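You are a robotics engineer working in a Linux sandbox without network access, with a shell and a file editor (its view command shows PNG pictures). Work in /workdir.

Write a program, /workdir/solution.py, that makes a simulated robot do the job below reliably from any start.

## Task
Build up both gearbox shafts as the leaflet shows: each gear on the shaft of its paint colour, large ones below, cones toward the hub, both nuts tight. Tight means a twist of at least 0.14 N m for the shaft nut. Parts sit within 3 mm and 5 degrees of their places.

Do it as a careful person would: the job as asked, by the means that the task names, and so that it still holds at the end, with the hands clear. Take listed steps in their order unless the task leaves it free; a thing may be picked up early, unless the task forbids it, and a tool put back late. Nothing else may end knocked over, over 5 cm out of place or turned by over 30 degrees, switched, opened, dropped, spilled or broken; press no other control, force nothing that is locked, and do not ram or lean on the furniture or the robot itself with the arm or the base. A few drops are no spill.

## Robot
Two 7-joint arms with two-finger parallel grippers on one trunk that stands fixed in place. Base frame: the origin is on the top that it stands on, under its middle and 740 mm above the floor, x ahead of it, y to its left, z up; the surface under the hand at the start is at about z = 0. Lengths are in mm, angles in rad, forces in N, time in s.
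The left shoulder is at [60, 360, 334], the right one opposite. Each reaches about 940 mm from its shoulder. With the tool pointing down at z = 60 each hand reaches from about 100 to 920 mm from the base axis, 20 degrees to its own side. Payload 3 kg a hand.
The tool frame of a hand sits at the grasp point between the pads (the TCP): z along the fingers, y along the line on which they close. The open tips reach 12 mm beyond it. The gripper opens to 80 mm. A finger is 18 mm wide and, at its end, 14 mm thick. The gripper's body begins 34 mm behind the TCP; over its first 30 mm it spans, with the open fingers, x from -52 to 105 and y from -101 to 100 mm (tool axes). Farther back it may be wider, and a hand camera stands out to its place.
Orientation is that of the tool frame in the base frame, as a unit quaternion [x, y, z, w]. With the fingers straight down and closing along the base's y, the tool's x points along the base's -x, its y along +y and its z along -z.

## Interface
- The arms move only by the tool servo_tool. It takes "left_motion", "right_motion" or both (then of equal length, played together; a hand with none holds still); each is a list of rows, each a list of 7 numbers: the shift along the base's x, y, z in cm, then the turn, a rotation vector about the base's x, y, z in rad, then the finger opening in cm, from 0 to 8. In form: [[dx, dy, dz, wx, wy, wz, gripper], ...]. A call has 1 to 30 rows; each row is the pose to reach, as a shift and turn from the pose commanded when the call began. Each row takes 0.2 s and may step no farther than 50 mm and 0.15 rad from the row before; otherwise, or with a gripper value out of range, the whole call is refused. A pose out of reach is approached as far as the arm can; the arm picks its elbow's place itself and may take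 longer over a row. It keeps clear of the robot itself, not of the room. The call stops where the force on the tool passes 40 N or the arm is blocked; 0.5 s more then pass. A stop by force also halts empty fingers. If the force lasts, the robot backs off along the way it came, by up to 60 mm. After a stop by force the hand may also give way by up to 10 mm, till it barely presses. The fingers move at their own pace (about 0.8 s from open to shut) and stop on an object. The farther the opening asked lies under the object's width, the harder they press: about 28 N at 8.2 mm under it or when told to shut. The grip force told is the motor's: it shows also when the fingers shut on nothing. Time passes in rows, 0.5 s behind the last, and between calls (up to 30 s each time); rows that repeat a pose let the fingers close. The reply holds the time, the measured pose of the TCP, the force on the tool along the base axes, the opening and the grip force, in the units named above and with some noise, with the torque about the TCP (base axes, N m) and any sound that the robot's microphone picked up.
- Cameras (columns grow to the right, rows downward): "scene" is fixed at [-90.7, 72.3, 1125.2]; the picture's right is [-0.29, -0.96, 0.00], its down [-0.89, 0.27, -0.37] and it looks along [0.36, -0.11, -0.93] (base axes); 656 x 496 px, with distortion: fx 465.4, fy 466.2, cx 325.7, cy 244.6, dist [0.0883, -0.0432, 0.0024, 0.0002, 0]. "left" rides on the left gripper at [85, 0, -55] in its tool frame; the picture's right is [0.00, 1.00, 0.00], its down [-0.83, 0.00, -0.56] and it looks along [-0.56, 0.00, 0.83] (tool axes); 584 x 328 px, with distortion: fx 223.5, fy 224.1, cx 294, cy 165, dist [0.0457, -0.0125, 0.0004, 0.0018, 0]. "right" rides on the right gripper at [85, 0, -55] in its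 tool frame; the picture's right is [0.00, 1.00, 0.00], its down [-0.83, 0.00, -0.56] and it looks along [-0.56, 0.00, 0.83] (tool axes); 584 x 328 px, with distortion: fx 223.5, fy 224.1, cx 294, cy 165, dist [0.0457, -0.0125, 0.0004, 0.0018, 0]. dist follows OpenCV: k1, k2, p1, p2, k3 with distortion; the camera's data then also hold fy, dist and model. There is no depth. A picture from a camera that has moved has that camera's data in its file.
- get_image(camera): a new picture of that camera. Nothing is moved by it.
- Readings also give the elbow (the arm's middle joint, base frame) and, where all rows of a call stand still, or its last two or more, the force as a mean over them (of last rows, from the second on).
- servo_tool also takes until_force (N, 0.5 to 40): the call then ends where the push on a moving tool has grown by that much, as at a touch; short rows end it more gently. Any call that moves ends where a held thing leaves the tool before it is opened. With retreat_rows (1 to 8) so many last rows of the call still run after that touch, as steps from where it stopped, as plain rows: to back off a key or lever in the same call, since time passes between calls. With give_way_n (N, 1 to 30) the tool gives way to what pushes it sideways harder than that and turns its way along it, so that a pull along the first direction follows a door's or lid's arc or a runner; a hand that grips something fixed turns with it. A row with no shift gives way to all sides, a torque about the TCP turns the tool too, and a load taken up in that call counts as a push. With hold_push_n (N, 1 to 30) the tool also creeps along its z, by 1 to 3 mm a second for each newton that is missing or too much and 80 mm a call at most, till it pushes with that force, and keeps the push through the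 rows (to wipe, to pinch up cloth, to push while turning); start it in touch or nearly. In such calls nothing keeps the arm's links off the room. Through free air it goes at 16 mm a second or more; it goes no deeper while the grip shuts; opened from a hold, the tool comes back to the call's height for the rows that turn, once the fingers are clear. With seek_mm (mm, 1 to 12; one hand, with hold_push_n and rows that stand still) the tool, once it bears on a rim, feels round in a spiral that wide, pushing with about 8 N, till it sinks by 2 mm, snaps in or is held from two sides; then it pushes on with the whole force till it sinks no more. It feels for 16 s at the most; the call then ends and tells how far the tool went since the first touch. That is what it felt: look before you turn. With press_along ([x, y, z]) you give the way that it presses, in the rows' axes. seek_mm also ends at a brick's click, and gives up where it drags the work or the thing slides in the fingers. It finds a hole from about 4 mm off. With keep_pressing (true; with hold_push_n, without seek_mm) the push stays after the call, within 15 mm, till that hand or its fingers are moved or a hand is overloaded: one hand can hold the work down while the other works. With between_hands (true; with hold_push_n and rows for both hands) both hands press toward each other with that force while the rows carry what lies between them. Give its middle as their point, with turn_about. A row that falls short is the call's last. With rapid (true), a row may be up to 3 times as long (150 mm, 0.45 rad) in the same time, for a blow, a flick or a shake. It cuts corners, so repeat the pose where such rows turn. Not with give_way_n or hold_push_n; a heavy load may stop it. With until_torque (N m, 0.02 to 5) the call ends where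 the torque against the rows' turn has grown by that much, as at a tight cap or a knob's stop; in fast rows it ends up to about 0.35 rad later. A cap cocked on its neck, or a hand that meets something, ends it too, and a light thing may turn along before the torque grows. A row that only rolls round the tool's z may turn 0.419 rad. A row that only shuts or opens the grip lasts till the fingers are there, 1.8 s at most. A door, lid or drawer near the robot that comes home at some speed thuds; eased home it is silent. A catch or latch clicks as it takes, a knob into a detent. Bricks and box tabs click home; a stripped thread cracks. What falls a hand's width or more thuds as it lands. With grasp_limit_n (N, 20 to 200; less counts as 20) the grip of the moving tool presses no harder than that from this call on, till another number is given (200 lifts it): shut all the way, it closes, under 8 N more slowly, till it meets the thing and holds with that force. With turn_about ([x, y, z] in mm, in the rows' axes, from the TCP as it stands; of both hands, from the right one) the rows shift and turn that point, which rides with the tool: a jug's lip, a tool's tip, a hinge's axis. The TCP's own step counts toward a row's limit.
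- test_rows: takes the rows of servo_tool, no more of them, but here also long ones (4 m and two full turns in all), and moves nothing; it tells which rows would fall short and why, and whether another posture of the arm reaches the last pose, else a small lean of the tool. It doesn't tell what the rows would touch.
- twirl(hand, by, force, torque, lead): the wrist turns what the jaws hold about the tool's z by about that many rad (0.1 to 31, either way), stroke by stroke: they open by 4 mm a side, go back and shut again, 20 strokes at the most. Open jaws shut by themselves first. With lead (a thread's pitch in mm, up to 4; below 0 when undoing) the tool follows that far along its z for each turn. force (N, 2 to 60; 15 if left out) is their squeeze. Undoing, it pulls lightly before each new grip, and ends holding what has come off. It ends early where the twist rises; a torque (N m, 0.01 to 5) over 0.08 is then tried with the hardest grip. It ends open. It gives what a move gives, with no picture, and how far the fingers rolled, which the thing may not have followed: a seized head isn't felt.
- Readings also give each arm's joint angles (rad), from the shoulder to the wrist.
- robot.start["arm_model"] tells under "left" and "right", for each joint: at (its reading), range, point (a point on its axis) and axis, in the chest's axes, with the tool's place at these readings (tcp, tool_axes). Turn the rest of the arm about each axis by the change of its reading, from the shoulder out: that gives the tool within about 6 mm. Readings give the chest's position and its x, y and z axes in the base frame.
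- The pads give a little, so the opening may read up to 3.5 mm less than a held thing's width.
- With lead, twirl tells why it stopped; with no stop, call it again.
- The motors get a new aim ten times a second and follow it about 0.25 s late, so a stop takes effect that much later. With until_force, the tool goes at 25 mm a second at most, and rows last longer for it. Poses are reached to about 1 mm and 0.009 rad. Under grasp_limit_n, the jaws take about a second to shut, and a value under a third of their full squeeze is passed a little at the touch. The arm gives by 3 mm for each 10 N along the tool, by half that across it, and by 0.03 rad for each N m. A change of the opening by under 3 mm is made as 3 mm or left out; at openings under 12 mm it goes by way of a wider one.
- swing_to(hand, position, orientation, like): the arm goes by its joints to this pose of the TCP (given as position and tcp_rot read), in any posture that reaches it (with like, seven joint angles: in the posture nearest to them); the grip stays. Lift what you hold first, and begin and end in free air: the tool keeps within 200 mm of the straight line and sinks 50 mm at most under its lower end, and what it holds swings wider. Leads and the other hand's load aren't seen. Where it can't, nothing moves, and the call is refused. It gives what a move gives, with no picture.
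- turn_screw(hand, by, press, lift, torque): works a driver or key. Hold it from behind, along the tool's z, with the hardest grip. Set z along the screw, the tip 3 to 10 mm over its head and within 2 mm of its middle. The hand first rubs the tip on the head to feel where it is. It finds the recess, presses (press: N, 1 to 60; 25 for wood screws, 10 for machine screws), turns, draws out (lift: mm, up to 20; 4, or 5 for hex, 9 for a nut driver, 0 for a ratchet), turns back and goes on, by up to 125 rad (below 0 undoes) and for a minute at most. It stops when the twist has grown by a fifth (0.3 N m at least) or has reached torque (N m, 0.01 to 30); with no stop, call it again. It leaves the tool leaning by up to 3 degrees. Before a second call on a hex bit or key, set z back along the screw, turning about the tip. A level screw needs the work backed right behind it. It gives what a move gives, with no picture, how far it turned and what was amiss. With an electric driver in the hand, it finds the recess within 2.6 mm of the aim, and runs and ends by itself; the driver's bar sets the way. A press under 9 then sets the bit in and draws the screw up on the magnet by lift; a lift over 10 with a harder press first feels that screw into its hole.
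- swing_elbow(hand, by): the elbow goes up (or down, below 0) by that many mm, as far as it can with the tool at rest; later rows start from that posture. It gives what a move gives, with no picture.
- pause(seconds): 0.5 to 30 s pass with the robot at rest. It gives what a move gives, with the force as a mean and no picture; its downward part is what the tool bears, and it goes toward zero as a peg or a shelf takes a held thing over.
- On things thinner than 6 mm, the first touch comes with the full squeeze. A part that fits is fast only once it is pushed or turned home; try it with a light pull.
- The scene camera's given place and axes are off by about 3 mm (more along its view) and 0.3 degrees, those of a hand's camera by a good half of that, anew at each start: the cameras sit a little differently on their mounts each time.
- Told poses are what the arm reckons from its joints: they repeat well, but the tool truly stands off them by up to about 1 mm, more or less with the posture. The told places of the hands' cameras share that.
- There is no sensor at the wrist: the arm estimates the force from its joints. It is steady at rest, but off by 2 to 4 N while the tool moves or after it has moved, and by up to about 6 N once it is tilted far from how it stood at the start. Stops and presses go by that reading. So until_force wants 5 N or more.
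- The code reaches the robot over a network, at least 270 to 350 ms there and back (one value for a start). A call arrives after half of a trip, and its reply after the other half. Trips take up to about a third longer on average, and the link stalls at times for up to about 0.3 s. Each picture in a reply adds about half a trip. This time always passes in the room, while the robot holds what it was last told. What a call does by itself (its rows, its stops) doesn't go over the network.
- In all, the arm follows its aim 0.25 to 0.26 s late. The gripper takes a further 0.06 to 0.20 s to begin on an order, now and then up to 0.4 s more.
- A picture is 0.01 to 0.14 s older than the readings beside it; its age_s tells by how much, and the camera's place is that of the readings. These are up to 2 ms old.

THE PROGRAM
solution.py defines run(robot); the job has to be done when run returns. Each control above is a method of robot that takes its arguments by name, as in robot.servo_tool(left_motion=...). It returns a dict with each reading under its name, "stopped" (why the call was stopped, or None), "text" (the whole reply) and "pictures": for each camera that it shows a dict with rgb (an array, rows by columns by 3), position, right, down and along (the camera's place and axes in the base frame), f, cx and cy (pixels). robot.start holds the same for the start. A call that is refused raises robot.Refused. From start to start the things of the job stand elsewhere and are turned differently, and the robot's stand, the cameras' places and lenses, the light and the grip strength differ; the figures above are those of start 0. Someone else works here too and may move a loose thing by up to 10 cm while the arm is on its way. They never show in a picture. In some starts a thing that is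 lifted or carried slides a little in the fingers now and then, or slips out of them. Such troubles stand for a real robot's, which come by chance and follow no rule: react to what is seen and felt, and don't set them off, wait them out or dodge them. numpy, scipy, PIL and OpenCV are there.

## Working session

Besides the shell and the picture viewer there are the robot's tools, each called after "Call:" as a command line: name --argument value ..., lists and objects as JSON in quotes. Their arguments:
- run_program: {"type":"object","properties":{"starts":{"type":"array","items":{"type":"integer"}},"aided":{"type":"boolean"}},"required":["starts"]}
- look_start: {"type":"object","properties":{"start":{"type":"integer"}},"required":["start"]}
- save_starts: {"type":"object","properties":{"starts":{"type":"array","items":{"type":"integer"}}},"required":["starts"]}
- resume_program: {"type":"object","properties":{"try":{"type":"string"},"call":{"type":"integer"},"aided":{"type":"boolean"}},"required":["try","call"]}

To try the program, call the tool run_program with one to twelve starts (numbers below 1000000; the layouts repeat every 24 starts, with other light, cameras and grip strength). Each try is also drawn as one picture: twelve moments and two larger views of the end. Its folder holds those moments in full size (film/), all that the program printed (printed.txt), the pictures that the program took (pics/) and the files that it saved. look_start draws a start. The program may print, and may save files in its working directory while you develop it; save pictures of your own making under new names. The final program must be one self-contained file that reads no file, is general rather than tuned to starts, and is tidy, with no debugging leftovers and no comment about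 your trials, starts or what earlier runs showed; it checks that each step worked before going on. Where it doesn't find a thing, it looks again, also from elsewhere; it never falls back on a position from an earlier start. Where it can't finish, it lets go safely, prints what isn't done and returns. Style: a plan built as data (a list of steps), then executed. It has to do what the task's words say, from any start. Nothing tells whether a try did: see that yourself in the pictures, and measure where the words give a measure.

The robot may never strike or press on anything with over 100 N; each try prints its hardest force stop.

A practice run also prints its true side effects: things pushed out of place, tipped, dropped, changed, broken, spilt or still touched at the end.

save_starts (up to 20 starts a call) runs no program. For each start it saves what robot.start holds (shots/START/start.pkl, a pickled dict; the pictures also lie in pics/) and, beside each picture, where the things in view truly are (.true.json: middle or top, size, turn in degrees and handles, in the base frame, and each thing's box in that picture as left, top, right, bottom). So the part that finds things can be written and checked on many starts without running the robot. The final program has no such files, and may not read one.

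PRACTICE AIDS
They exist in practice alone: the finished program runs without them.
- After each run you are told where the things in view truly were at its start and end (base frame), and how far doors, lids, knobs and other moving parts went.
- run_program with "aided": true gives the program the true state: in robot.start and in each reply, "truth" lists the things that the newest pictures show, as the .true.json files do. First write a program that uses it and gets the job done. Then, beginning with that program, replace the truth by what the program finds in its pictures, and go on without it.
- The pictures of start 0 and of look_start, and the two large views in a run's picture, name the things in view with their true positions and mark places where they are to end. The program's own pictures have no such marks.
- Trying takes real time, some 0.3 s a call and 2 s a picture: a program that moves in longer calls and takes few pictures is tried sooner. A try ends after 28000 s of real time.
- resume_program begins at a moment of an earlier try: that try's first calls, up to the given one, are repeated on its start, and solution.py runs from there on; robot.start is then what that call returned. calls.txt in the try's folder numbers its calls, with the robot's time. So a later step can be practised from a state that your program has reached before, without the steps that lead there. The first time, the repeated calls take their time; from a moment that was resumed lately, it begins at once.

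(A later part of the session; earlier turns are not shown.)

```bash
cd /workdir; echo ==82; awk '/## put a shaft nut/{f=1} f' runs/032_start82/log.txt | grep -v 'pic \[\|found' | cut -c1-420; echo ==98; awk '/## put a large blue/{f=1} f' runs/032_start98/log.txt | grep -v 'pic \[' | cut -c1-230 | grep -v 'swing_ . \[' | head -40
```

```text
==82
## put a shaft nut on the yellow shaft call 279 41
    280  550.2 servo_ l [359.7  40.2 167.9] [ 1.1  0.5 -0.4] 40.5   
    281  553.1 swing_ l [ 289.6 -118.9  243.1] [-1.6  1.8 -0.4] 40.5   
    282  555.4 swing_ l [236.2 -23.4  69.8] [-1.6  0.1  0.1] 40.5   
   way 96 left 28 yaw 165 tilt 0 [ 1.14  0.22  0.    2.65 -0.    0.25 -2.26] 
   loc shaft nut 0.84 [236.75 -25.39   0.  ] [('shaft nut', [237.0, -25.0, 7.0], 0, [0.0, 13.0])]
    284  559.2 servo_ l [236.9 -24.9  14.9] [-0.2  0.5  1.6] 40.5   
    285  560.5 servo_ l [236.9 -24.9  15. ] [-0.1  0.6  2. ] 23.6   
    286  562.0 servo_ l [236.1 -23.8  70. ] [-0.4  0.8 -2.7] 23.6   
    287  564.8 swing_ l [405.  -67.1 295.8] [-0.7  0.4 -0.3] 23.6   
    288  568.2 swing_ l [359.5 180.4 172.3] [-1.8  0.3 -0.5] 23.6   
   way 24 left 35 yaw -31 tilt 0 [ 0.54 -0.3   0.    2.88 -0.    0.56  0.  ] 
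   fit shaft nut [ 0.07 -0.41 -0.76 -0.   -0.  ] 0.59 [359.55 179.93 156.54] [('shaft nut', [358.0, 181.0, 164.0], 1, [157.0, 171.0]), ('rked gear', [360.0, 180.0, 109.0], 0, [95.0, 123.0])]
   fit shaft nut [ 1.81 -0.53 -2.05  0.   -0.05] 0.81 [361.37 178.71 155.29] [('shaft nut', [358.0, 181.0, 164.0], 1, [157.0, 171.0]), ('rked gear', [360.0, 180.0, 109.0], 0, [95.0, 123.0])]
    290  570.0 servo_ l [358.5 180.8 160. ] [ 0.3  1.6 -1.4] 23.6   
    291  571.6 servo_ l [358.6 180.7 153.2] [-0.1 -0.8  1.3] 23.6 stopped in row 1 (left hand): FORCE  
    292  575.9 servo_ l [361.6 179.  147. ] [0.2 2.1 0.9] 23.6 stopped in row 3 (left hand): it sank and bears again, or is held from two sides  
0.002, 1.141, 0.0]
right_elbow: [66.2, -378.1, 660.0]
left joints allow a turn about the tool's z of: [3.84, -2.269]
the left tool went since the first touch: [2.7, -1.4, -6.0]
chest position: [-0.1, 0.0, 334.1]
chest axes: [[1.0, 0.0, 0.0], [0.0, 1.0, 0.0], [0.0, 0.0, 1.0]]
stopped in row 3 (left hand): it sank and bears again, or is held from two sides; the commanded pose is now the measured one
    293  578.1 servo_ l [362.7 179.6 148.1] [-0.3  0.2  0.4] 39.5   
    294  579.2 servo_ l [361.7 179.4 168.7] [-2.   0.5 -0.7] 39.5   
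## tighten that shaft nut call 294 42
    295  580.7 servo_ l [360.4 180.3 168.9] [-1.1 -0.8  1.2] 19.6   
    296  582.5 servo_ l [360.4 180.4 157.8] [0.  0.3 0.3] 19.6 stopped in row 1 (left hand): FORCE  
    297  583.6 swing_ l [360.1 180.7 168. ] [-0.6 -2.  -0.3] 19.6   
   way 24 left 36 yaw -31 tilt 0 [ 0.54 -0.28  0.    2.88  0.    0.55 -0.  ] 
    298  584.7 servo_ l [360.2 180.6 167.9] [-0.5 -2.2 -0.3] 19.6   
    299  586.2 servo_ l [360.1 180.6 167.9] [-0.6 -2.1 -0.2] 39.5   
    300  587.3 servo_ l [359.9 180.5 148.4] [0.  0.  0.1] 39.5   
    301  641.2 twirl l [360.6 180.1 143.9] [-1.2 -0.1  1.4] 37.6 [0.11, 0.01, -0.02] 14.992   
    302  703.8 twirl l [360.3 179.9 139.5] [ 0.9  1.8 -0.2] 37.6 [-0.06, 0.34, 0.0] 14.992   
    303  741.2 twirl l [360.3 179.8 137.6] [-0.4  1.   2.1] 37.8 [0.07, 0.19, -0.06] 7.261 the twist at the wrist rose to the torque asked for  
    304  752.7 twirl l [360.6 180.  137.6] [0.3 0.  0.1] 37.8 [0.08, 0.23, 0.05] 0.017 the twist at the wrist rose to the torque asked for  
    305  764.6 twirl l [360.7 180.3 137.5] [0.3 1.  1.4] 37.6 [-0.1, 0.24, -0.03] 0.035 the twist at the wrist rose to the torque asked for  
    306  765.9 servo_ l [360.  180.2 168.3] [ 1.6  1.6 -0.3] 37.6   
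    307  767.0 servo_ l [360.  180.  168.4] [ 1.7  1.5 -0.5] 19.8   
    308  769.0 servo_ l [360.2 180.3 148.8] [ 1.  -0.2  0.2] 19.8 stopped in row 1 (left hand): FORCE  
    309  772.8 swing_ l [360.3 180.3 168.3] [-0.8  0.8  0.9] 19.8   
   way 24 left 36 yaw -31 tilt 0 [ 0.54 -0.28  0.    2.88  0.    0.55 -0.  ] 
    310  773.9 servo_ l [360.3 180.3 168.3] [-0.7  0.9  0.9] 19.8   
## put a shaft nut on the blue shaft call 311 42
    312  775.8 servo_ l [360.3 180.3 168.3] [-0.8  0.8  0.9] 39.7   
    313  779.6 swing_ l [492.   47.3  70.6] [-0.2  1.4 -0.6] 39.7   
   way 114 left 25 yaw -150 tilt 0 [ 0.63  0.42  0.    2.28 -0.    0.43 -1.99] 
   loc shaft nut 0.81 [491.68  48.03   0.  ] [('shaft nut', [492.0, 48.0, 7.0], 0, [0.0, 13.0])]
    315  783.3 servo_ l [491.2  48.4  15.2] [-0.8  0.4  0.8] 39.7   
    316  784.8 servo_ l [491.6  47.9  15.5] [ 0.5 -0.4  0.6] 0.0   
    317  786.4 servo_ l [491.6  47.9  15.5] [ 0.5 -0.4  0.6] 40.1   
    318  787.9 servo_ l [492.   47.2  70.4] [-1.4  1.   1.3] 40.1   
    319  789.1 swing_ l [491.9  47.3  70.3] [-1.   1.8  1.6] 40.1   
   way 114 left 25 yaw -150 tilt 0 [ 0.63  0.42  0.    2.28 -0.    0.43 -1.99] 
   loc shaft nut 0.81 [544.76 111.91   0.  ] [('shaft nut', [544.0, 112.0, 7.0], 0, [0.0, 13.0])]
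    321  794.3 swing_ l [545.3 112.   70.5] [-0.1  0.4  0.8] 40.1   
   way 42 left 24 yaw 0 tilt 0 [ 0.47  0.44  0.    2.24 -0.    0.45  0.47] 
   loc shaft nut 0.93 [544.13 111.53   0.  ] [('shaft nut', [544.0, 112.0, 7.0], 0, [0.0, 13.0])]
    323  798.2 servo_ l [544.2 111.4  15.5] [ 0.9  0.4 -1.6] 40.1   
    324  799.4 servo_ l [544.1 111.4  15.6] [ 0.6  0.3 -0.2] 26.8   
    325  800.9 servo_ l [544.6 112.1  70.7] [ 1.8 -0.9 -0.8] 26.8   
    326  802.2 swing_ l [544.9 112.  110.4] [-0.7 -0.3 -0.8] 26.8   
    327  804.1 swing_ l [359.2  39.7 173.8] [-0.3  0.9 -0.8] 26.8   
   way 21 left 41 yaw -47 tilt 0 [ 0.82 -0.05  0.    2.6   0.01  0.58 -0.01] 
   fit shaft nut [ 0.22  0.44  0.41 -0.   -0.  ] 0.88 [359.79  39.72 158.62] [('shaft nut', [360.0, 40.0, 165.0], 0, [158.0, 172.0]), ('rked gear', [360.0, 40.0, 109.0], 0, [95.0, 123.0])]
   fit shaft nut [ 0.3   0.44  0.38 -0.   -0.01] 0.87 [359.87  39.63 158.58] [('shaft nut', [360.0, 40.0, 165.0], 0, [158.0, 172.0]), ('rked gear', [360.0, 40.0, 109.0], 0, [95.0, 123.0])]
    329  806.0 servo_ l [359.6  39.9 158.2] [0.1 0.6 1. ] 26.8   
    330  807.7 servo_ l [359.9  40.  147.5] [0.2 0.1 0.7] 26.4 stopped in row 1 (left hand): FORCE  
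    331  808.9 servo_ l [359.   39.4 147.6] [0.9 0.3 1.4] 40.5   
    332  810.0 servo_ l [358.8  39.7 169.1] [ 0.5  1.4 -0.7] 40.5   
## tighten that shaft nut call 332 44
    333  811.5 servo_ l [358.8  39.6 168.9] [1.3 0.9 0.6] 20.5   
    334  813.2 servo_ l [359.   39.5 157.8] [-0.2 -1.1  2.2] 20.5 stopped in row 1 (left hand): FORCE  
    335  814.4 swing_ l [360.1  40.2 167.6] [ 0.6  2.  -0.6] 20.5   
   way 21 left 41 yaw -47 tilt 0 [ 0.82 -0.03  0.    2.6   0.    0.57 -0.  ] 
    336  815.5 servo_ l [360.1  40.1 167.6] [ 0.7  2.1 -0.7] 20.5   
    337  817.0 servo_ l [360.   40.2 167.9] [1.6 2.  0.3] 40.5   
    338  818.1 servo_ l [359.8  40.2 148.4] [0.5 1.1 0.8] 40.5   
    339  870.6 twirl l [360.1  40.  144.6] [-0.2 -0.7  0.8] 41.6 [0.18, 0.16, 0.01] 14.992   
    340  931.7 twirl l [360.  40. 140.] [-2.4  0.9  2.2] 37.6 [0.05, -0.14, -0.06] 14.992   
    341  977.9 twirl l [359.9  40.3 138.4] [-0.3  0.4  0.7] 37.2 [0.2, 0.13, -0.14] 7.924 the twist at the wrist rose to the torque asked for  
    342  985.7 twirl l [360.   39.8 138.4] [ 0.5  0.4 -2.2] 37.6 [-0.06, 0.21, 0.09] 0.995   
    343  997.5 twirl l [360.3  40.1 138.2] [0.  0.8 0.1] 37.8 [0.03, 0.1, -0.13] 0.017 the twist at the wrist rose to the torque asked for  
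    344  998.7 servo_ l [359.3  39.9 168.4] [-0.3  0.9 -0.2] 37.8   
    345 1000.3 servo_ l [359.4  40.1 168.3] [-0.1  0.9 -0.3] 19.8   
    346 1002.3 servo_ l [359.7  39.7 148.8] [-1.5 -0.6  1.2] 19.8 stopped in row 1 (left hand): FORCE  
    347 1005.4 swing_ l [359.8  40.4 168.4] [-1.2  2.1  0.6] 19.8   
   way 21 left 41 yaw -47 tilt 0 [ 0.82 -0.03  0.    2.6   0.    0.57 -0.  ] 
    348 1006.4 servo_ l [359.7  40.4 168.3] [-1.1  2.   0.5] 19.8   
    350 1009.8 swing_ l [508.2 454.8 338.8] [-1.3  0.8 -0.6] 19.8   
    351 1013.2 swing_ l [238.1 816.3 368.7] [-0.8  1.   0. ] 19.8   
==98
## put a large blue gear on the blue shaft call 160 54
    163  342.1 servo_ r [ 237.3 -816.7  368.3] [-0.5 -0.8  0.3] 61.6   
   way 6 right -8 yaw 0 tilt 57 [ 0.04  0.18 -0.01  2.79  0.03  1.15  0.  ] 
   found 2 [('blue gear', 188, -354, 0.87), ('chro ring', 176, -498, 0.66)]
   loc large blue gear 0.73 [ 188.12 -353.66    0.  ] [('rked gear', [189.0, -353.0, 14.0], 0, [0.0, 27.0])]
   loc synchro ring 0.61 [ 173.01 -500.29    0.  ] [('chro ring', [174.0, -499.0, 4.0], 0, [0.0, 8.0])]
    166  349.6 servo_ r [ 194.4 -353.8   31.3] [ 2.4 -4.5  4.7] 61.6 stopped in row 3 (right hand): FORCE  
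    167  351.0 servo_ r [ 218.4 -352.4   77.3] [ 2.8 -2.6  3.1] 61.6   
   way 6 right -8 yaw 0 tilt 57 [ 0.03  0.18 -0.01  2.79  0.02  1.15  0.  ] 
   found 2 [('blue gear', 188, -354, 0.87), ('chro ring', 176, -498, 0.66)]
   loc large blue gear 0.72 [ 188.14 -353.62    0.  ] [('rked gear', [189.0, -353.0, 14.0], 0, [0.0, 27.0])]
   loc synchro ring 0.58 [ 172.91 -500.47    0.  ] [('chro ring', [174.0, -499.0, 4.0], 0, [0.0, 8.0])]
    169  355.3 servo_ r [ 194.1 -353.4   32.5] [ 3.8 -2.4  2.4] 61.6 stopped in row 3 (right hand): the force on the tool passed its limit at 40 N (the readings are from after the stop)  
    170  356.7 servo_ r [ 218.6 -351.9   77.3] [ 3.8 -2.7  1.4] 61.6   
   way 6 right -8 yaw 0 tilt 57 [ 0.03  0.18 -0.01  2.79  0.02  1.15  0.  ] 
   found 2 [('blue gear', 188, -354, 0.87), ('chro ring', 176, -498, 0.66)]
   loc large blue gear 0.71 [ 188.12 -353.61    0.  ] [('rked gear', [189.0, -353.0, 14.0], 0, [0.0, 27.0])]
   loc synchro ring 0.6 [ 172.95 -500.38    0.  ] [('chro ring', [174.0, -499.0, 4.0], 0, [0.0, 8.0])]
    172  361.3 servo_ r [ 193.4 -353.3   31.8] [ 2.7 -3.1  2.3] 61.6 stopped in row 3 (right hand): FORCE  
    173  362.7 servo_ r [ 219.4 -351.8   77.2] [ 4.1 -3.8  2.3] 61.6   
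   way 6 right -8 yaw 0 tilt 57 [ 0.03  0.18 -0.01  2.79  0.02  1.15  0.  ] 
   found 2 [('blue gear', 188, -354, 0.87), ('chro ring', 176, -498, 0.66)]
   loc large blue gear 0.74 [ 188.25 -353.58    0.  ] [('rked gear', [189.0, -353.0, 14.0], 0, [0.0, 27.0])]
   loc synchro ring 0.61 [ 173.07 -500.3     0.  ] [('chro ring', [174.0, -499.0, 4.0], 0, [0.0, 8.0])]
    175  367.0 servo_ r [ 194.8 -353.9   31.2] [ 3.5 -5.8 13.4] 61.6   
    176  368.4 servo_ r [ 219.8 -352.    77.7] [ 3.3 -4.2  3.1] 61.6   
   way 6 right -8 yaw 0 tilt 57 [ 0.03  0.18 -0.01  2.79  0.02  1.15  0.  ] 
   found 2 [('blue gear', 188, -354, 0.87), ('chro ring', 174, -498, 0.65)]
   loc large blue gear 0.75 [ 188.16 -353.81    0.  ] [('rked gear', [189.0, -353.0, 14.0], 0, [0.0, 27.0])]
   loc synchro ring 0.61 [ 173.02 -500.44    0.  ] [('chro ring', [174.0, -499.0, 4.0], 0, [0.0, 8.0])]
    178  372.8 servo_ r [ 193.7 -354.    30.7] [ 2.9 -2.4  6.4] 61.6   
    179  375.0 servo_ r [ 194.6 -354.1   30.4] [ 5.5 -2.6 -3.1] 44.4 stopped in row 1 (right hand): the force on the tool passed its limit at 78 N (the readings are from after the stop)  
    180  376.4 servo_ r [ 218.  -351.8   77.4] [ 3.7 -4.2  2.4] 27.6 stopped in row 3 (right hand): the held thing left the tool  
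   TROUBLE the large blue gear has slipped out of the fingers
   PRINT Trying again: the large blue gear has slipped out of the fingers.
    182  378.5 servo_ r [ 217.9 -352.    76.9] [ 3.5 -4.4  2. ] 61.6   
    183  379.7 servo_ r [ 217.5 -352.   120.9] [ 3.5 -3.6  1.1] 61.6   
   found 11 [('shaft nut', 336, 384, 0.87), ('blue gear', 612, 224, 0.87), ('chro ring', 108, 178, 0.86), ('blue gear', 188, -354, 0.86), ('chro ring', 190, -32, 0.86), ('shaft nut', 430, -276, 0.84), ('nchro hub', 494, 52, 0.83),
   way 6 right -8 yaw 0 tilt 57 [ 0.03  0.18 -0.01  2.79  0.02  1.15  0.  ] 
   found 2 [('blue gear', 188, -352, 0.88), ('chro ring', 176, -498, 0.65)]
```

```bash
cd /workdir; for s in 83 84; do echo == $s; grep -B7 -A3 'TROUBLE' runs/032_start$s/log.txt | grep -v 'pic \[' | cut -c1-230 | head -60; done; echo == 81; tail -32 runs/032_start81/log.txt | head -14 | cut -c1-200
```

```text
== 83
   loc synchro ring 0.57 [223.53 290.61   0.  ] [('chro ring', [224.0, 291.0, 4.0], 0, [0.0, 8.0])]
   loc synchro ring 0.65 [284.27 377.05   0.  ] [('chro ring', [284.0, 377.0, 4.0], 0, [0.0, 8.0])]
    171  339.4 servo_ l [283.3 376.7  16.9] [-1.   2.1  2.9] 61.7   
    172  341.1 servo_ l [283.4 376.6  16.8] [-0.5 -0.9  0.7] 46.9   
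    173  342.5 servo_ l [297.2 376.1  69.4] [-1.7 -0.5 -0.4] 46.9   
    174  344.3 swing_ l [397.  323.5 107.4] [-2.2  0.5  0.9] 46.9   
    175  345.9 swing_ l [425.  253.3 120.2] [-0.7 -0.1  0.6] 0.0 stopped (left hand): the held thing left the tool  
   TROUBLE the left arm was stopped: stopped (left hand): the held thing left the tool; the commanded pose is now the measured one
   PRINT Trying again: the left arm was stopped: stopped (left hand): the held thing left the tool; the commanded pose is now the measured one.
    177  347.9 servo_ l [424.7 255.4 119.8] [-1.5 -0.1  0.8] 62.7   
--
   found 1 [('llow gear', 482, -14, 0.69)]
   loc small yellow gear 0.96 [481.44 -13.77   0.  ] [('rked gear', [482.0, -14.0, 14.0], 0, [0.0, 27.0])]
    303  573.4 servo_ l [482.  -13.7  28.4] [-1.   1.1  0.8] 75.9   
    304  575.3 servo_ l [481.8 -13.5  27.7] [-0.2 -0.3  0.8] 58.7   
    305  576.6 servo_ l [490.1 -15.5  82.5] [-0.7  0.  -1.5] 58.7   
    306  578.2 swing_ l [462.6   9.4 144.5] [-0.9 -0.7  1.3] 34.0 stopped (left hand): the held thing left the tool  
   TROUBLE the left arm was stopped: stopped (left hand): the held thing left the tool; the commanded pose is now the measured one
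   PRINT Trying again: the left arm was stopped: stopped (left hand): the held thing left the tool; the commanded pose is now the measured one.
    308  580.3 servo_ l [461.3   9.6 141.3] [-2.4 -0.4 -0.4] 75.6   
--
    408  743.6 swing_ l [356.7  92.3 350.2] [-0.4  1.5  1.6] 75.6   
    410  746.0 swing_ l [130.   28.1 349.5] [-3.   0.5  0.6] 75.6   
    412  749.5 swing_ l [413.2 260.8 376.4] [-0.3 -1.8  2.2] 75.6   
    413  753.2 swing_ l [238.6 816.2 368.2] [-2.9  0.6  0.5] 75.6   
   found 3 [('shaft nut', 394, -188, 0.87), ('blue gear', 550, 352, 0.87), ('shaft nut', 422, 212, 0.84)]
   TROUBLE no small yellow gear is to be seen
   PRINT Stopped: no small yellow gear is to be seen. Not done: put a small yellow gear on the yellow shaft
== 84
   found 1 [('chro ring', 368, 356, 0.87)]
   loc synchro ring 0.78 [367.14 355.79   0.  ] [('chro ring', [368.0, 356.0, 4.0], 0, [0.0, 8.0])]
    158  322.0 servo_ l [367.5 355.7  14.7] [-0.8 -1.5  0.8] 62.4   
    159  323.9 servo_ l [367.6 355.6  14.7] [-1.1 -1.3  0.4] 46.4   
    160  325.3 servo_ l [375.1 353.4  69.6] [-1.2 -1.1 -0.9] 46.4   
    161  327.2 swing_ l [462.4 229.5 164.1] [-1.2 -0.3  0.3] 0.0 stopped (left hand): the held thing left the tool  
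   TROUBLE the left arm was stopped: stopped (left hand): the held thing left the tool; the commanded pose is now the measured one
   PRINT Trying again: the left arm was stopped: stopped (left hand): the held thing left the tool; the commanded pose is now the measured one.
    163  329.6 servo_ l [462.4 229.6 163.6] [-1.   0.   0.2] 62.8   
--
   found 1 [('nchro hub', 260, 354, 0.86)]
   loc synchro hub 0.68 [259.67 353.36   0.  ] [('nchro hub', [260.0, 353.0, 11.0], 0, [0.0, 22.0])]
    240  473.8 servo_ l [261.9 353.4  22.6] [-0.3  1.3  1.1] 76.0   
    241  475.7 servo_ l [262.1 353.4  22.7] [-0.3  1.3  0.9] 59.2   
    242  477.1 servo_ l [283.7 353.8  73.9] [-1.1 -0.2 -2.1] 59.2   
    243  478.8 swing_ l [350.2 328.4  85.2] [-1.1 -0.3 -0.4] 9.4 stopped (left hand): the held thing left the tool  
   TROUBLE the left arm was stopped: stopped (left hand): the held thing left the tool; the commanded pose is now the measured one
   PRINT Trying again: the left arm was stopped: stopped (left hand): the held thing left the tool; the commanded pose is now the measured one.
    245  480.9 servo_ l [349.5 329.   85.1] [-0.6 -0.8 -0.2] 76.0   
--
    361  678.7 swing_ l [484.6 114.7 350.3] [-1.2  0.3  0. ] 76.0   
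    363  681.2 swing_ l [225.   74.5 349.6] [-0.6 -0.5  0.2] 76.0   
    365  684.6 swing_ l [413.5 488.5 304.8] [-0.6 -0.4  0.9] 76.0   
    366  687.4 swing_ l [237.6 817.  368. ] [-1.  -0.1  0.6] 76.0   
   found 7 [('chro ring', 506, -284, 0.89), ('chro ring', 166, -514, 0.84), ('shaft nut', 510, -504, 0.83), ('blue gear', 452, 120, 0.83), ('shaft nut', 474, 192, 0.82), ('llow gear', 516, -158, 0.8), ('nchro hub', 314, 338, 0.57)
   TROUBLE the synchro hub could not be gripped
   PRINT Stopped: the synchro hub could not be gripped. Not done: put a synchro hub on the blue shaft
== 81
   found 2 [('chro ring', 266, -326, 0.87), ('bearing', 126, -242, 0.84)]
   loc synchro ring 0.82 [ 267.33 -326.29    0.  ] [('chro ring', [266.0, -325.0, 4.0], 0, [0.0, 8.0])]
   loc bearing 0.89 [ 126.64 -242.08    0.  ] [('l bearing', [126.0, -242.0, 7.0], 0, [0.0, 14.0])]
     96  201.6 servo_ r [ 129.3 -238.    18.4] [0.3 3.  5.2] 65.5   
     97  203.5 servo_ r [ 129.3 -238.2   18.8] [ 2.2  2.5 -0.6] 49.5   
     98  204.9 servo_ r [ 139.6 -217.5   67.4] [ 2.7  3.4 -1.6] 49.5   
   TROUBLE no hand finds a clear way there
   PRINT Trying again: no hand finds a clear way there.
   TROUBLE no hand finds a clear way there
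   PRINT Stopped: no hand finds a clear way there. Not done: put a bearing on the blue shaft
   TROUBLE the right arm finds no clear way back
Traceback (most recent call last):
  File "solution.py", line 1410, in run
    try: _run(robot)
```

```bash
cd /workdir && wc -l src/*.py dev/*.py && cat src/10_head.py src/20_kinds.py src/30_arm.py
```

```text
    46 src/10_head.py
    91 src/20_kinds.py
   184 src/30_arm.py
   218 src/40_motion.py
   199 src/50_view.py
   178 src/60_find.py
   380 src/70_job.py
    36 src/80_plan.py
    37 dev/L.py
    31 dev/base.py
    10 dev/c1.py
    25 dev/cam.py
    24 dev/consts_tmp.py
    25 dev/e1.py
    16 dev/e10.py
    11 dev/e11.py
    11 dev/e12.py
    11 dev/e13.py
    14 dev/e14.py
    27 dev/e2.py
    25 dev/e3.py
    10 dev/e4.py
    25 dev/e5.py
    51 dev/e6.py
    15 dev/e7.py
    15 dev/e7b.py
    16 dev/e8.py
     6 dev/e9.py
    27 dev/f1.py
    23 dev/f2.py
    21 dev/f3.py
     5 dev/g1.py
    18 dev/g2.py
    43 dev/g3.py
    47 dev/geo.py
    15 dev/h1.py
     8 dev/h2.py
    15 dev/h3.py
    43 dev/kin.py
    10 dev/leaf.py
    62 dev/lib1.py
    19 dev/mkrooms.py
    13 dev/mont.py
    13 dev/ortho.py
    29 dev/s1.py
    18 dev/t1.py
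    33 dev/t2.py
    45 dev/t3.py
    17 dev/t4.py
    20 dev/t5.py
    29 dev/t6.py
    27 dev/tab.py
     8 dev/v.py
     9 dev/v2.py
    18 dev/w1.py
    11 dev/w2.py
    15 dev/w3.py
    79 dev/wrap.py
    23 dev/x1.py
  2500 total
"""Builds up both gearbox shafts as the leaflet shows.

The hand cameras survey the bench and measure the shafts. Each part is then looked at
from close by, picked up, measured in the fingers, threaded on its shaft and checked on
its seat. Last, the nuts are run down and tightened. Lengths are in mm, angles in rad.
"""
from dataclasses import dataclass, field, replace

import cv2
import numpy as np
from scipy.ndimage import gaussian_filter, map_coordinates
from scipy.optimize import least_squares
from scipy.sparse.csgraph import dijkstra
from scipy.spatial.transform import Rotation

HANDS = ("left", "right")
UP = np.array([0.0, 0.0, 1.0])


class Trouble(Exception):
    """A step did not go as it should."""


def unit(v):
    v = np.asarray(v, float)
    return v / np.linalg.norm(v, axis=-1, keepdims=True)


def turn(rotvec):
    return Rotation.from_rotvec(rotvec).as_matrix()


def tool_axes(yaw, tilt=0.0):
    """Fingers down, turned by yaw and tilted about the line of closing (camera up if > 0)."""
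    return turn([0, 0, yaw]) @ turn([0, tilt, 0]) @ np.diag([-1.0, 1.0, -1.0])


def yaw_of(axes):
    return np.arctan2(-axes[0, 1], axes[1, 1])


def beads(start, end, radius):
    """A row of spheres (x, y, z, radius) that fills a capsule."""
    count = int(np.ceil(np.linalg.norm(np.subtract(end, start)) / radius)) + 1
    return np.column_stack([np.linspace(start, end, count), np.full(count, radius)])


# ---------------------------------------------------------------- the things of the job

LEAFLET_WIDTH, LEAFLET_HEIGHT, LEAFLET_LEAN = 420.0, 265.0, np.radians(63)
PLATE_HALF, PLATE_TOP = np.array([136.0, 56.0]), 14.0
SHAFT_TOP, SHAFT_SPACING = 138.0, 140.0

# Red, green and blue of a face and of a wall, as shares of the bench top's colour.
MATERIALS = {
    "steel": ((0.77, 0.82, 0.96), (0.42, 0.44, 0.50)),
    "iron": ((0.38, 0.41, 0.48), (0.22, 0.23, 0.26)),
    "black": ((0.26, 0.28, 0.33), (0.22, 0.23, 0.24)),
    "brass": ((0.68, 0.54, 0.26), (0.45, 0.35, 0.17)),
    "gold": ((0.72, 0.66, 0.40), (0.46, 0.39, 0.19)),
    "yellow": ((1.28, 1.08, 0.42), (0.95, 0.78, 0.25)),
    "blue": ((0.22, 0.38, 0.98), (0.14, 0.24, 0.62)),
    "red": ((0.48, 0.18, 0.20), (0.48, 0.18, 0.20))}


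@dataclass(eq=False)
class Kind:
    """A round thing, the way up it has on the shaft. Heights count from its foot."""
    name: str
    drums: list                 # inner radius, outer radius, foot, top, material
    rims: list                  # radius and height of the circles that show as edges
    walls: list = ()            # radius, foot and top of the walls that show as edges
    count: int = 1
    grip_width: float = 0.0
    tip_height: float = 0.0     # how low the finger tips go to grip it

    def __post_init__(self):
        self.solids = np.array([drum[:4] for drum in self.drums], float)
        self.bore, self.radius = self.solids[:, 0].min(), self.solids[:, 1].max()
        self.height = self.solids[:, 3].max()


def large_gear(colour, radius):
    return Kind(f"large {colour} gear",
                [(11.2, 17.1, 0, 27.5, "steel"), (17.1, 23.5, 0, 19, "iron"), (23.5, radius - 11, 0, 14, "iron"),
                 (radius - 11, radius - 5, 0, 14, colour), (radius - 5, radius - 1, 0, 14, "iron")],
                rims=[(radius - 10.8, 14), (radius - 4.9, 14), (15.4, 27.5), (11.2, 26.5)],
                grip_width=46, tip_height=14.7)


def small_gear(colour, radius):
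    return Kind(f"small {colour} gear",
                [(11.2, 14.5, 0, 27.5, "steel"), (14.5, 17.1, 0, 8.5, "steel"), (14.5, 23.5, 8.5, 13.5, "iron"),
                 (14.5, radius - 11, 13.5, 27.5, "iron"), (radius - 11, radius - 5, 13.5, 27.5, colour),
                 (radius - 5, radius - 1, 13.5, 27.5, "iron")],
                rims=[(radius - 11.1, 27.5), (radius - 4.8, 27.5), (11.3, 26.5)],
                grip_width=2 * radius, tip_height=14)


def shaft_kind(colour):
    return Kind(f"{colour} shaft",
                [(0, 46, 0, 14, "black"), (0, 28.3, 14, 32.4, colour), (0, 15.2, 32.4, 40, "steel"),
                 (0, 11, 40, 119, "steel"), (0, 8, 119, SHAFT_TOP - 0.5, "steel")],
                rims=[(6.9, SHAFT_TOP), (28.3, 32.4), (28.3, 14)],
                walls=[(8, 124, 135), (11, 44, 116), (28.3, 16, 30)])


BEARING = Kind("bearing", [(11.2, 15.5, 0, 14, "steel"), (15.5, 21, 0, 14, "red"), (21, 25, 0, 14, "steel")],
               rims=[(15.7, 13.6), (20.9, 13.6), (25.1, 13.6), (25, 0.2), (11.4, 0.7)],
               count=2, grip_width=49, tip_height=4.5)
RING = Kind("synchro ring", [(17.8, 23.4, 0, 8, "brass")],
            rims=[(17.6, 6.8), (17.8, 0.5), (23, 7.3), (23, 0.5)], count=4, grip_width=47, tip_height=1.5)
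HUB = Kind("synchro hub", [(11.2, 24, 4, 18, "iron"), (24, 30, 0, 22, "black")],
           rims=[(11.3, 17.2), (30, 22), (30, 0.1), (25.8, 22.2)], count=2, grip_width=60, tip_height=8)
NUT = Kind("shaft nut", [(8.1, 15.2, 0, 2, "gold"), (8.1, 12.6, 2, 13, "gold")],
           rims=[(8.2, 13.2), (15.4, 0.6)], count=2, grip_width=24, tip_height=3.5)
LARGE = {"yellow": large_gear("yellow", 42), "blue": large_gear("blue", 36)}
SMALL = {"yellow": small_gear("yellow", 30), "blue": small_gear("blue", 27)}
KINDS = [BEARING, RING, HUB, NUT, *LARGE.values(), *SMALL.values()]
SHAFTS = {colour: shaft_kind(colour) for colour in ("yellow", "blue")}


@dataclass(eq=False)
class Part:
    kind: Kind
    place: np.ndarray


@dataclass(eq=False)
class Shaft:
    colour: str
    place: np.ndarray
    stack: list = field(default_factory=list)       # kind and seat of what is on it
    measured: dict = field(default_factory=dict)    # its place as each arm reckons it

    def drums(self):
        return [(14, SHAFT_TOP), (30, 33)] + [(kind.radius, seat + kind.height) for kind, seat in self.stack]

# ---------------------------------------------------------------- arms and room

# Capsules (link, start, end, radius) from the arm's foot, with all joints at zero.
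LINK_SHAPES = [
    (0, (-85, 0, 55), (0, 0, 55), 80), (0, (0, 0, 110), (0, 0, 140), 70),
    (1, (0, 0, 190), (0, -70, 334), 58), (2, (0, 70, 334), (0, 0, 480), 58),
    (3, (0, 0, 530), (82, 52, 650), 58), (4, (82, -52, 650), (0, 0, 760), 58),
    (5, (0, 0, 790), (0, 10, 830), 56), (5, (0, 50, 860), (0, 90, 960), 34),
    (5, (0, 76, 1034), (0, 76, 1034), 54), (6, (0, 0, 1034), (0, 0, 1034), 52),
    (6, (-88, 0, 1000), (-88, 0, 1110), 46)]
# Capsules in the tool frame: palm, body, wrist handle, camera with its stalk.
HAND_SHAPES = [
    ((0, -82, -54), (0, 82, -54), 21), ((0, -72, -88), (0, 72, -88), 32),
    ((0, -65, -122), (0, 65, -122), 26), ((40, 0, -85), (85, 0, -57), 20)]
# The camera mast between the arms, in the base frame.
MAST = np.vstack([
    beads((0, 0, 10), (0, 0, 40), 48), beads((0, 0, 70), (0, 0, 90), 32),
    beads((-110, 0, 112), (48, 0, 112), 26), beads((-10, 0, 130), (-165, 0, 720), 28),
    beads((-165, 0, 720), (-165, 0, 900), 28), beads((-150, 0, 1000), (-150, 0, 1000), 130)])
REACH_LIMIT_X = 745.0


class Arm:
    """Kinematics and rough shape of one arm; every method takes a batch of postures."""

    def __init__(self, start, hand):
        model = start["arm_model"][hand]
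        chest, axes = np.array(start["chest position"]), np.array(start["chest axes"])
        self.at = np.array(model["at"])
        self.low, self.high = np.array(model["range"]).T
        self.points = chest + np.array(model["point"]) @ axes
        self.axes = unit(np.array(model["axis"]) @ axes)
        self.tcp = chest + np.array(model["tcp"]) @ axes
        self.tool = Rotation.from_matrix((np.array(model["tool_axes"]) @ axes).T).as_matrix()
        self.foot = self.points[0] * [1, 1, 0]
        self.side = np.sign(self.foot[1])

        turns, shifts = self.links(np.zeros(7))
        centres, radii, owners = [], [], []
        for link, *capsule in LINK_SHAPES:
            row = beads(*capsule)
            centres.append((row[:, :3] + self.foot - shifts[0, link]) @ turns[0, link])
            radii.append(row[:, 3])
            owners += [link] * len(row)
        for capsule in HAND_SHAPES:
            row = beads(*capsule)
            centres.append(self.tcp + row[:, :3] @ self.tool.T)
            radii.append(row[:, 3])
            owners += [7] * len(row)
        self.centres, self.radii, self.owners = np.vstack(centres), np.hstack(radii), np.array(owners)

    def links(self, q):
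        """How each link has turned and shifted since the start."""
        q = np.atleast_2d(q)
        turns, shifts = [np.tile(np.eye(3), (len(q), 1, 1))], [np.zeros((len(q), 3))]
        for j in range(7):
            step = turn(np.outer(q[:, j] - self.at[j], self.axes[j]))
            offset = self.points[j] - step @ self.points[j]
            shifts.append(shifts[-1] + np.einsum("nab,nb->na", turns[-1], offset))
            turns.append(turns[-1] @ step)
        return np.stack(turns, 1), np.stack(shifts, 1)

    def pose(self, q):
        turns, shifts = self.links(q)
        return turns[:, 7] @ self.tcp + shifts[:, 7], turns[:, 7] @ self.tool

    def spheres(self, q):
        turns, shifts = self.links(q)
        return np.einsum("nkab,kb->nka", turns[:, self.owners], self.centres) + shifts[:, self.owners]

    def slack(self, q):
        """The distance to the nearest joint limit."""
        return np.minimum(q - self.low, self.high - q).min(-1)

    def linearise(self, q, position, axes):
        """How far the tool is from the poses, and how the joints move it (300 mm count as 1 rad)."""
        turns, shifts = self.links(q)
        tcp = turns[:, 7] @ self.tcp + shifts[:, 7]
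        twist = Rotation.from_matrix(axes @ (turns[:, 7] @ self.tool).transpose(0, 2, 1))
        lines = np.einsum("njab,jb->nja", turns[:, :7], self.axes)
        pivots = np.einsum("njab,jb->nja", turns[:, :7], self.points) + shifts[:, :7]
        return (np.hstack([(position - tcp) / 300, twist.as_rotvec()]),
                np.concatenate([np.cross(lines, tcp[:, None] - pivots) / 300, lines], 2))

    def solve(self, position, axes, q, steps=40):
        """Postures near q that put the tool at the poses, and which of them get there."""
        q = np.array(np.atleast_2d(q), float)
        for left in range(steps, 0, -1):
            error, jac = self.linearise(q, position, axes)
            inverse = jac @ np.linalg.inv(jac.transpose(0, 2, 1) @ jac + 1e-4 * np.eye(6))
            ease = np.maximum(self.low + 0.35 - q, 0) - np.maximum(q - self.high + 0.35, 0)
            ease *= 0.5 * (left > 4)
            step = ease + np.einsum("nja,na->nj", inverse, error - np.einsum("nja,nj->na", jac, ease))
            step /= np.maximum(1, np.abs(step).max(1, keepdims=True) / 0.4)
            q = np.clip(q + step, self.low + 0.02, self.high - 0.02)
        return q, np.linalg.norm(self.linearise(q, position, axes)[0], axis=1) < 2e-3

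    def shifted(self, start, shift):
        """Postures with the tool shifted; it may lean a little where that spares the joints."""
        q, (position, axes) = start, self.pose(start)
        weight = np.array([100, 100, 100, 3, 3, 10])
        for _ in range(5):
            error, jac = self.linearise(q, position + shift, axes)
            pull = np.einsum("nja,na->nj", jac * weight, error * weight) + start - q
            normal = (jac * weight) @ (jac * weight).transpose(0, 2, 1) + np.eye(7)
            q = q + np.linalg.solve(normal, pull[..., None])[..., 0]
        return q

    def bearing(self, position):
        return np.arctan2(position[1] - self.foot[1], position[0] - self.foot[0])

    def seed(self, position, yaw):
        """A first guess with the elbow up."""
        bearing = self.bearing(position)
        middle = (self.low[6] + self.high[6]) / 2
        roll = (self.side * (yaw - bearing) - middle + np.pi) % (2 * np.pi) - np.pi + middle
        return np.array([-self.side * bearing, 0.2, 0.0, 2.1, 0.0, 0.85, roll])


@dataclass
class Room:
    """What the arms have to keep clear of."""
    leaflet: np.ndarray = None
    shafts: dict = field(default_factory=dict)
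    loose: list = field(default_factory=list)

    def leaflet_gap(self, points):
        if self.leaflet is None:
            return np.maximum(470 - points[..., 0], points[..., 2] - LEAFLET_HEIGHT)
        x, y, z = np.moveaxis((points - [*self.leaflet[:2], 0]) @ turn([0, 0, self.leaflet[2]]), -1, 0)
        front = z * np.cos(LEAFLET_LEAN) - x * np.sin(LEAFLET_LEAN)
        across = np.maximum(front, z - LEAFLET_HEIGHT)
        aside = np.abs(y) - LEAFLET_WIDTH / 2
        return np.hypot(np.maximum(across, 0), np.maximum(aside, 0)) + np.minimum(np.maximum(across, aside), 0)

    def gap(self, points, skip=None):
        """The distance from points to the nearest thing on the bench, but for skip."""
        gap = np.minimum(self.leaflet_gap(points), REACH_LIMIT_X - points[..., 0])
        drums = [(part.place, part.kind.radius, part.kind.height) for part in self.loose if part is not skip]
        for shaft in self.shafts.values():
            if shaft is not skip:
                drums += [(shaft.place, *drum) for drum in shaft.drums()]
        for place, radius, top in drums:
            out = np.linalg.norm(points[..., :2] - place[:2], axis=-1) - radius
            over = points[..., 2] - top
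            gap = np.minimum(gap, np.hypot(np.maximum(out, 0), np.maximum(over, 0)))
        if self.shafts:
            middle, axes = self.plate()
            beyond = np.abs((points - middle) @ axes) - [*PLATE_HALF, PLATE_TOP]
            gap = np.minimum(gap, np.linalg.norm(np.maximum(beyond, 0), axis=-1))
        return gap

    def plate(self):
        a, b = (shaft.place * [1, 1, 0] for shaft in self.shafts.values())
        return (a + b) / 2, np.column_stack([unit(b - a), np.cross(UP, unit(b - a)), UP])

    def blocks(self):
        """The corners of convex blocks round everything but the loose parts."""
        blocks = [prism(bead[:3], bead[3], -0.7 * bead[3], 0.7 * bead[3]) for bead in MAST if bead[2] < 400]
        if self.leaflet is not None:
            depth = LEAFLET_HEIGHT / np.tan(LEAFLET_LEAN)
            corners = np.array([(x, side * (LEAFLET_WIDTH / 2 + 5), z) for side in (-1, 1)
                                for x, z in ((-4, 0), (depth, LEAFLET_HEIGHT), (depth + 60, 0))])
            blocks.append(corners @ turn([0, 0, self.leaflet[2]]).T + [*self.leaflet[:2], 0])
        if self.shafts:
            middle, axes = self.plate()
            corners = np.array([(x, y, z) for x in (-1, 1) for y in (-1, 1) for z in (0, 1)])
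            blocks.append(corners * [*PLATE_HALF + 2, PLATE_TOP] @ axes.T + middle)
        for shaft in self.shafts.values():
            blocks += [prism(shaft.place, radius + 2, 0, top) for radius, top in shaft.drums()]
        return blocks


def prism(place, radius, low, high):
    angles = np.linspace(0, 2 * np.pi, 12, endpoint=False)
    return place + np.array([(radius * np.cos(a), radius * np.sin(a), z) for a in angles for z in (low, high)])


def sphere_gap(centres, radii, others, other_radii):
    """The least gap between two sets of spheres, for each posture."""
    between = np.linalg.norm(centres[:, :, None] - others[:, None], axis=-1)
    return (between - radii[:, None] - other_radii).min((1, 2))
```

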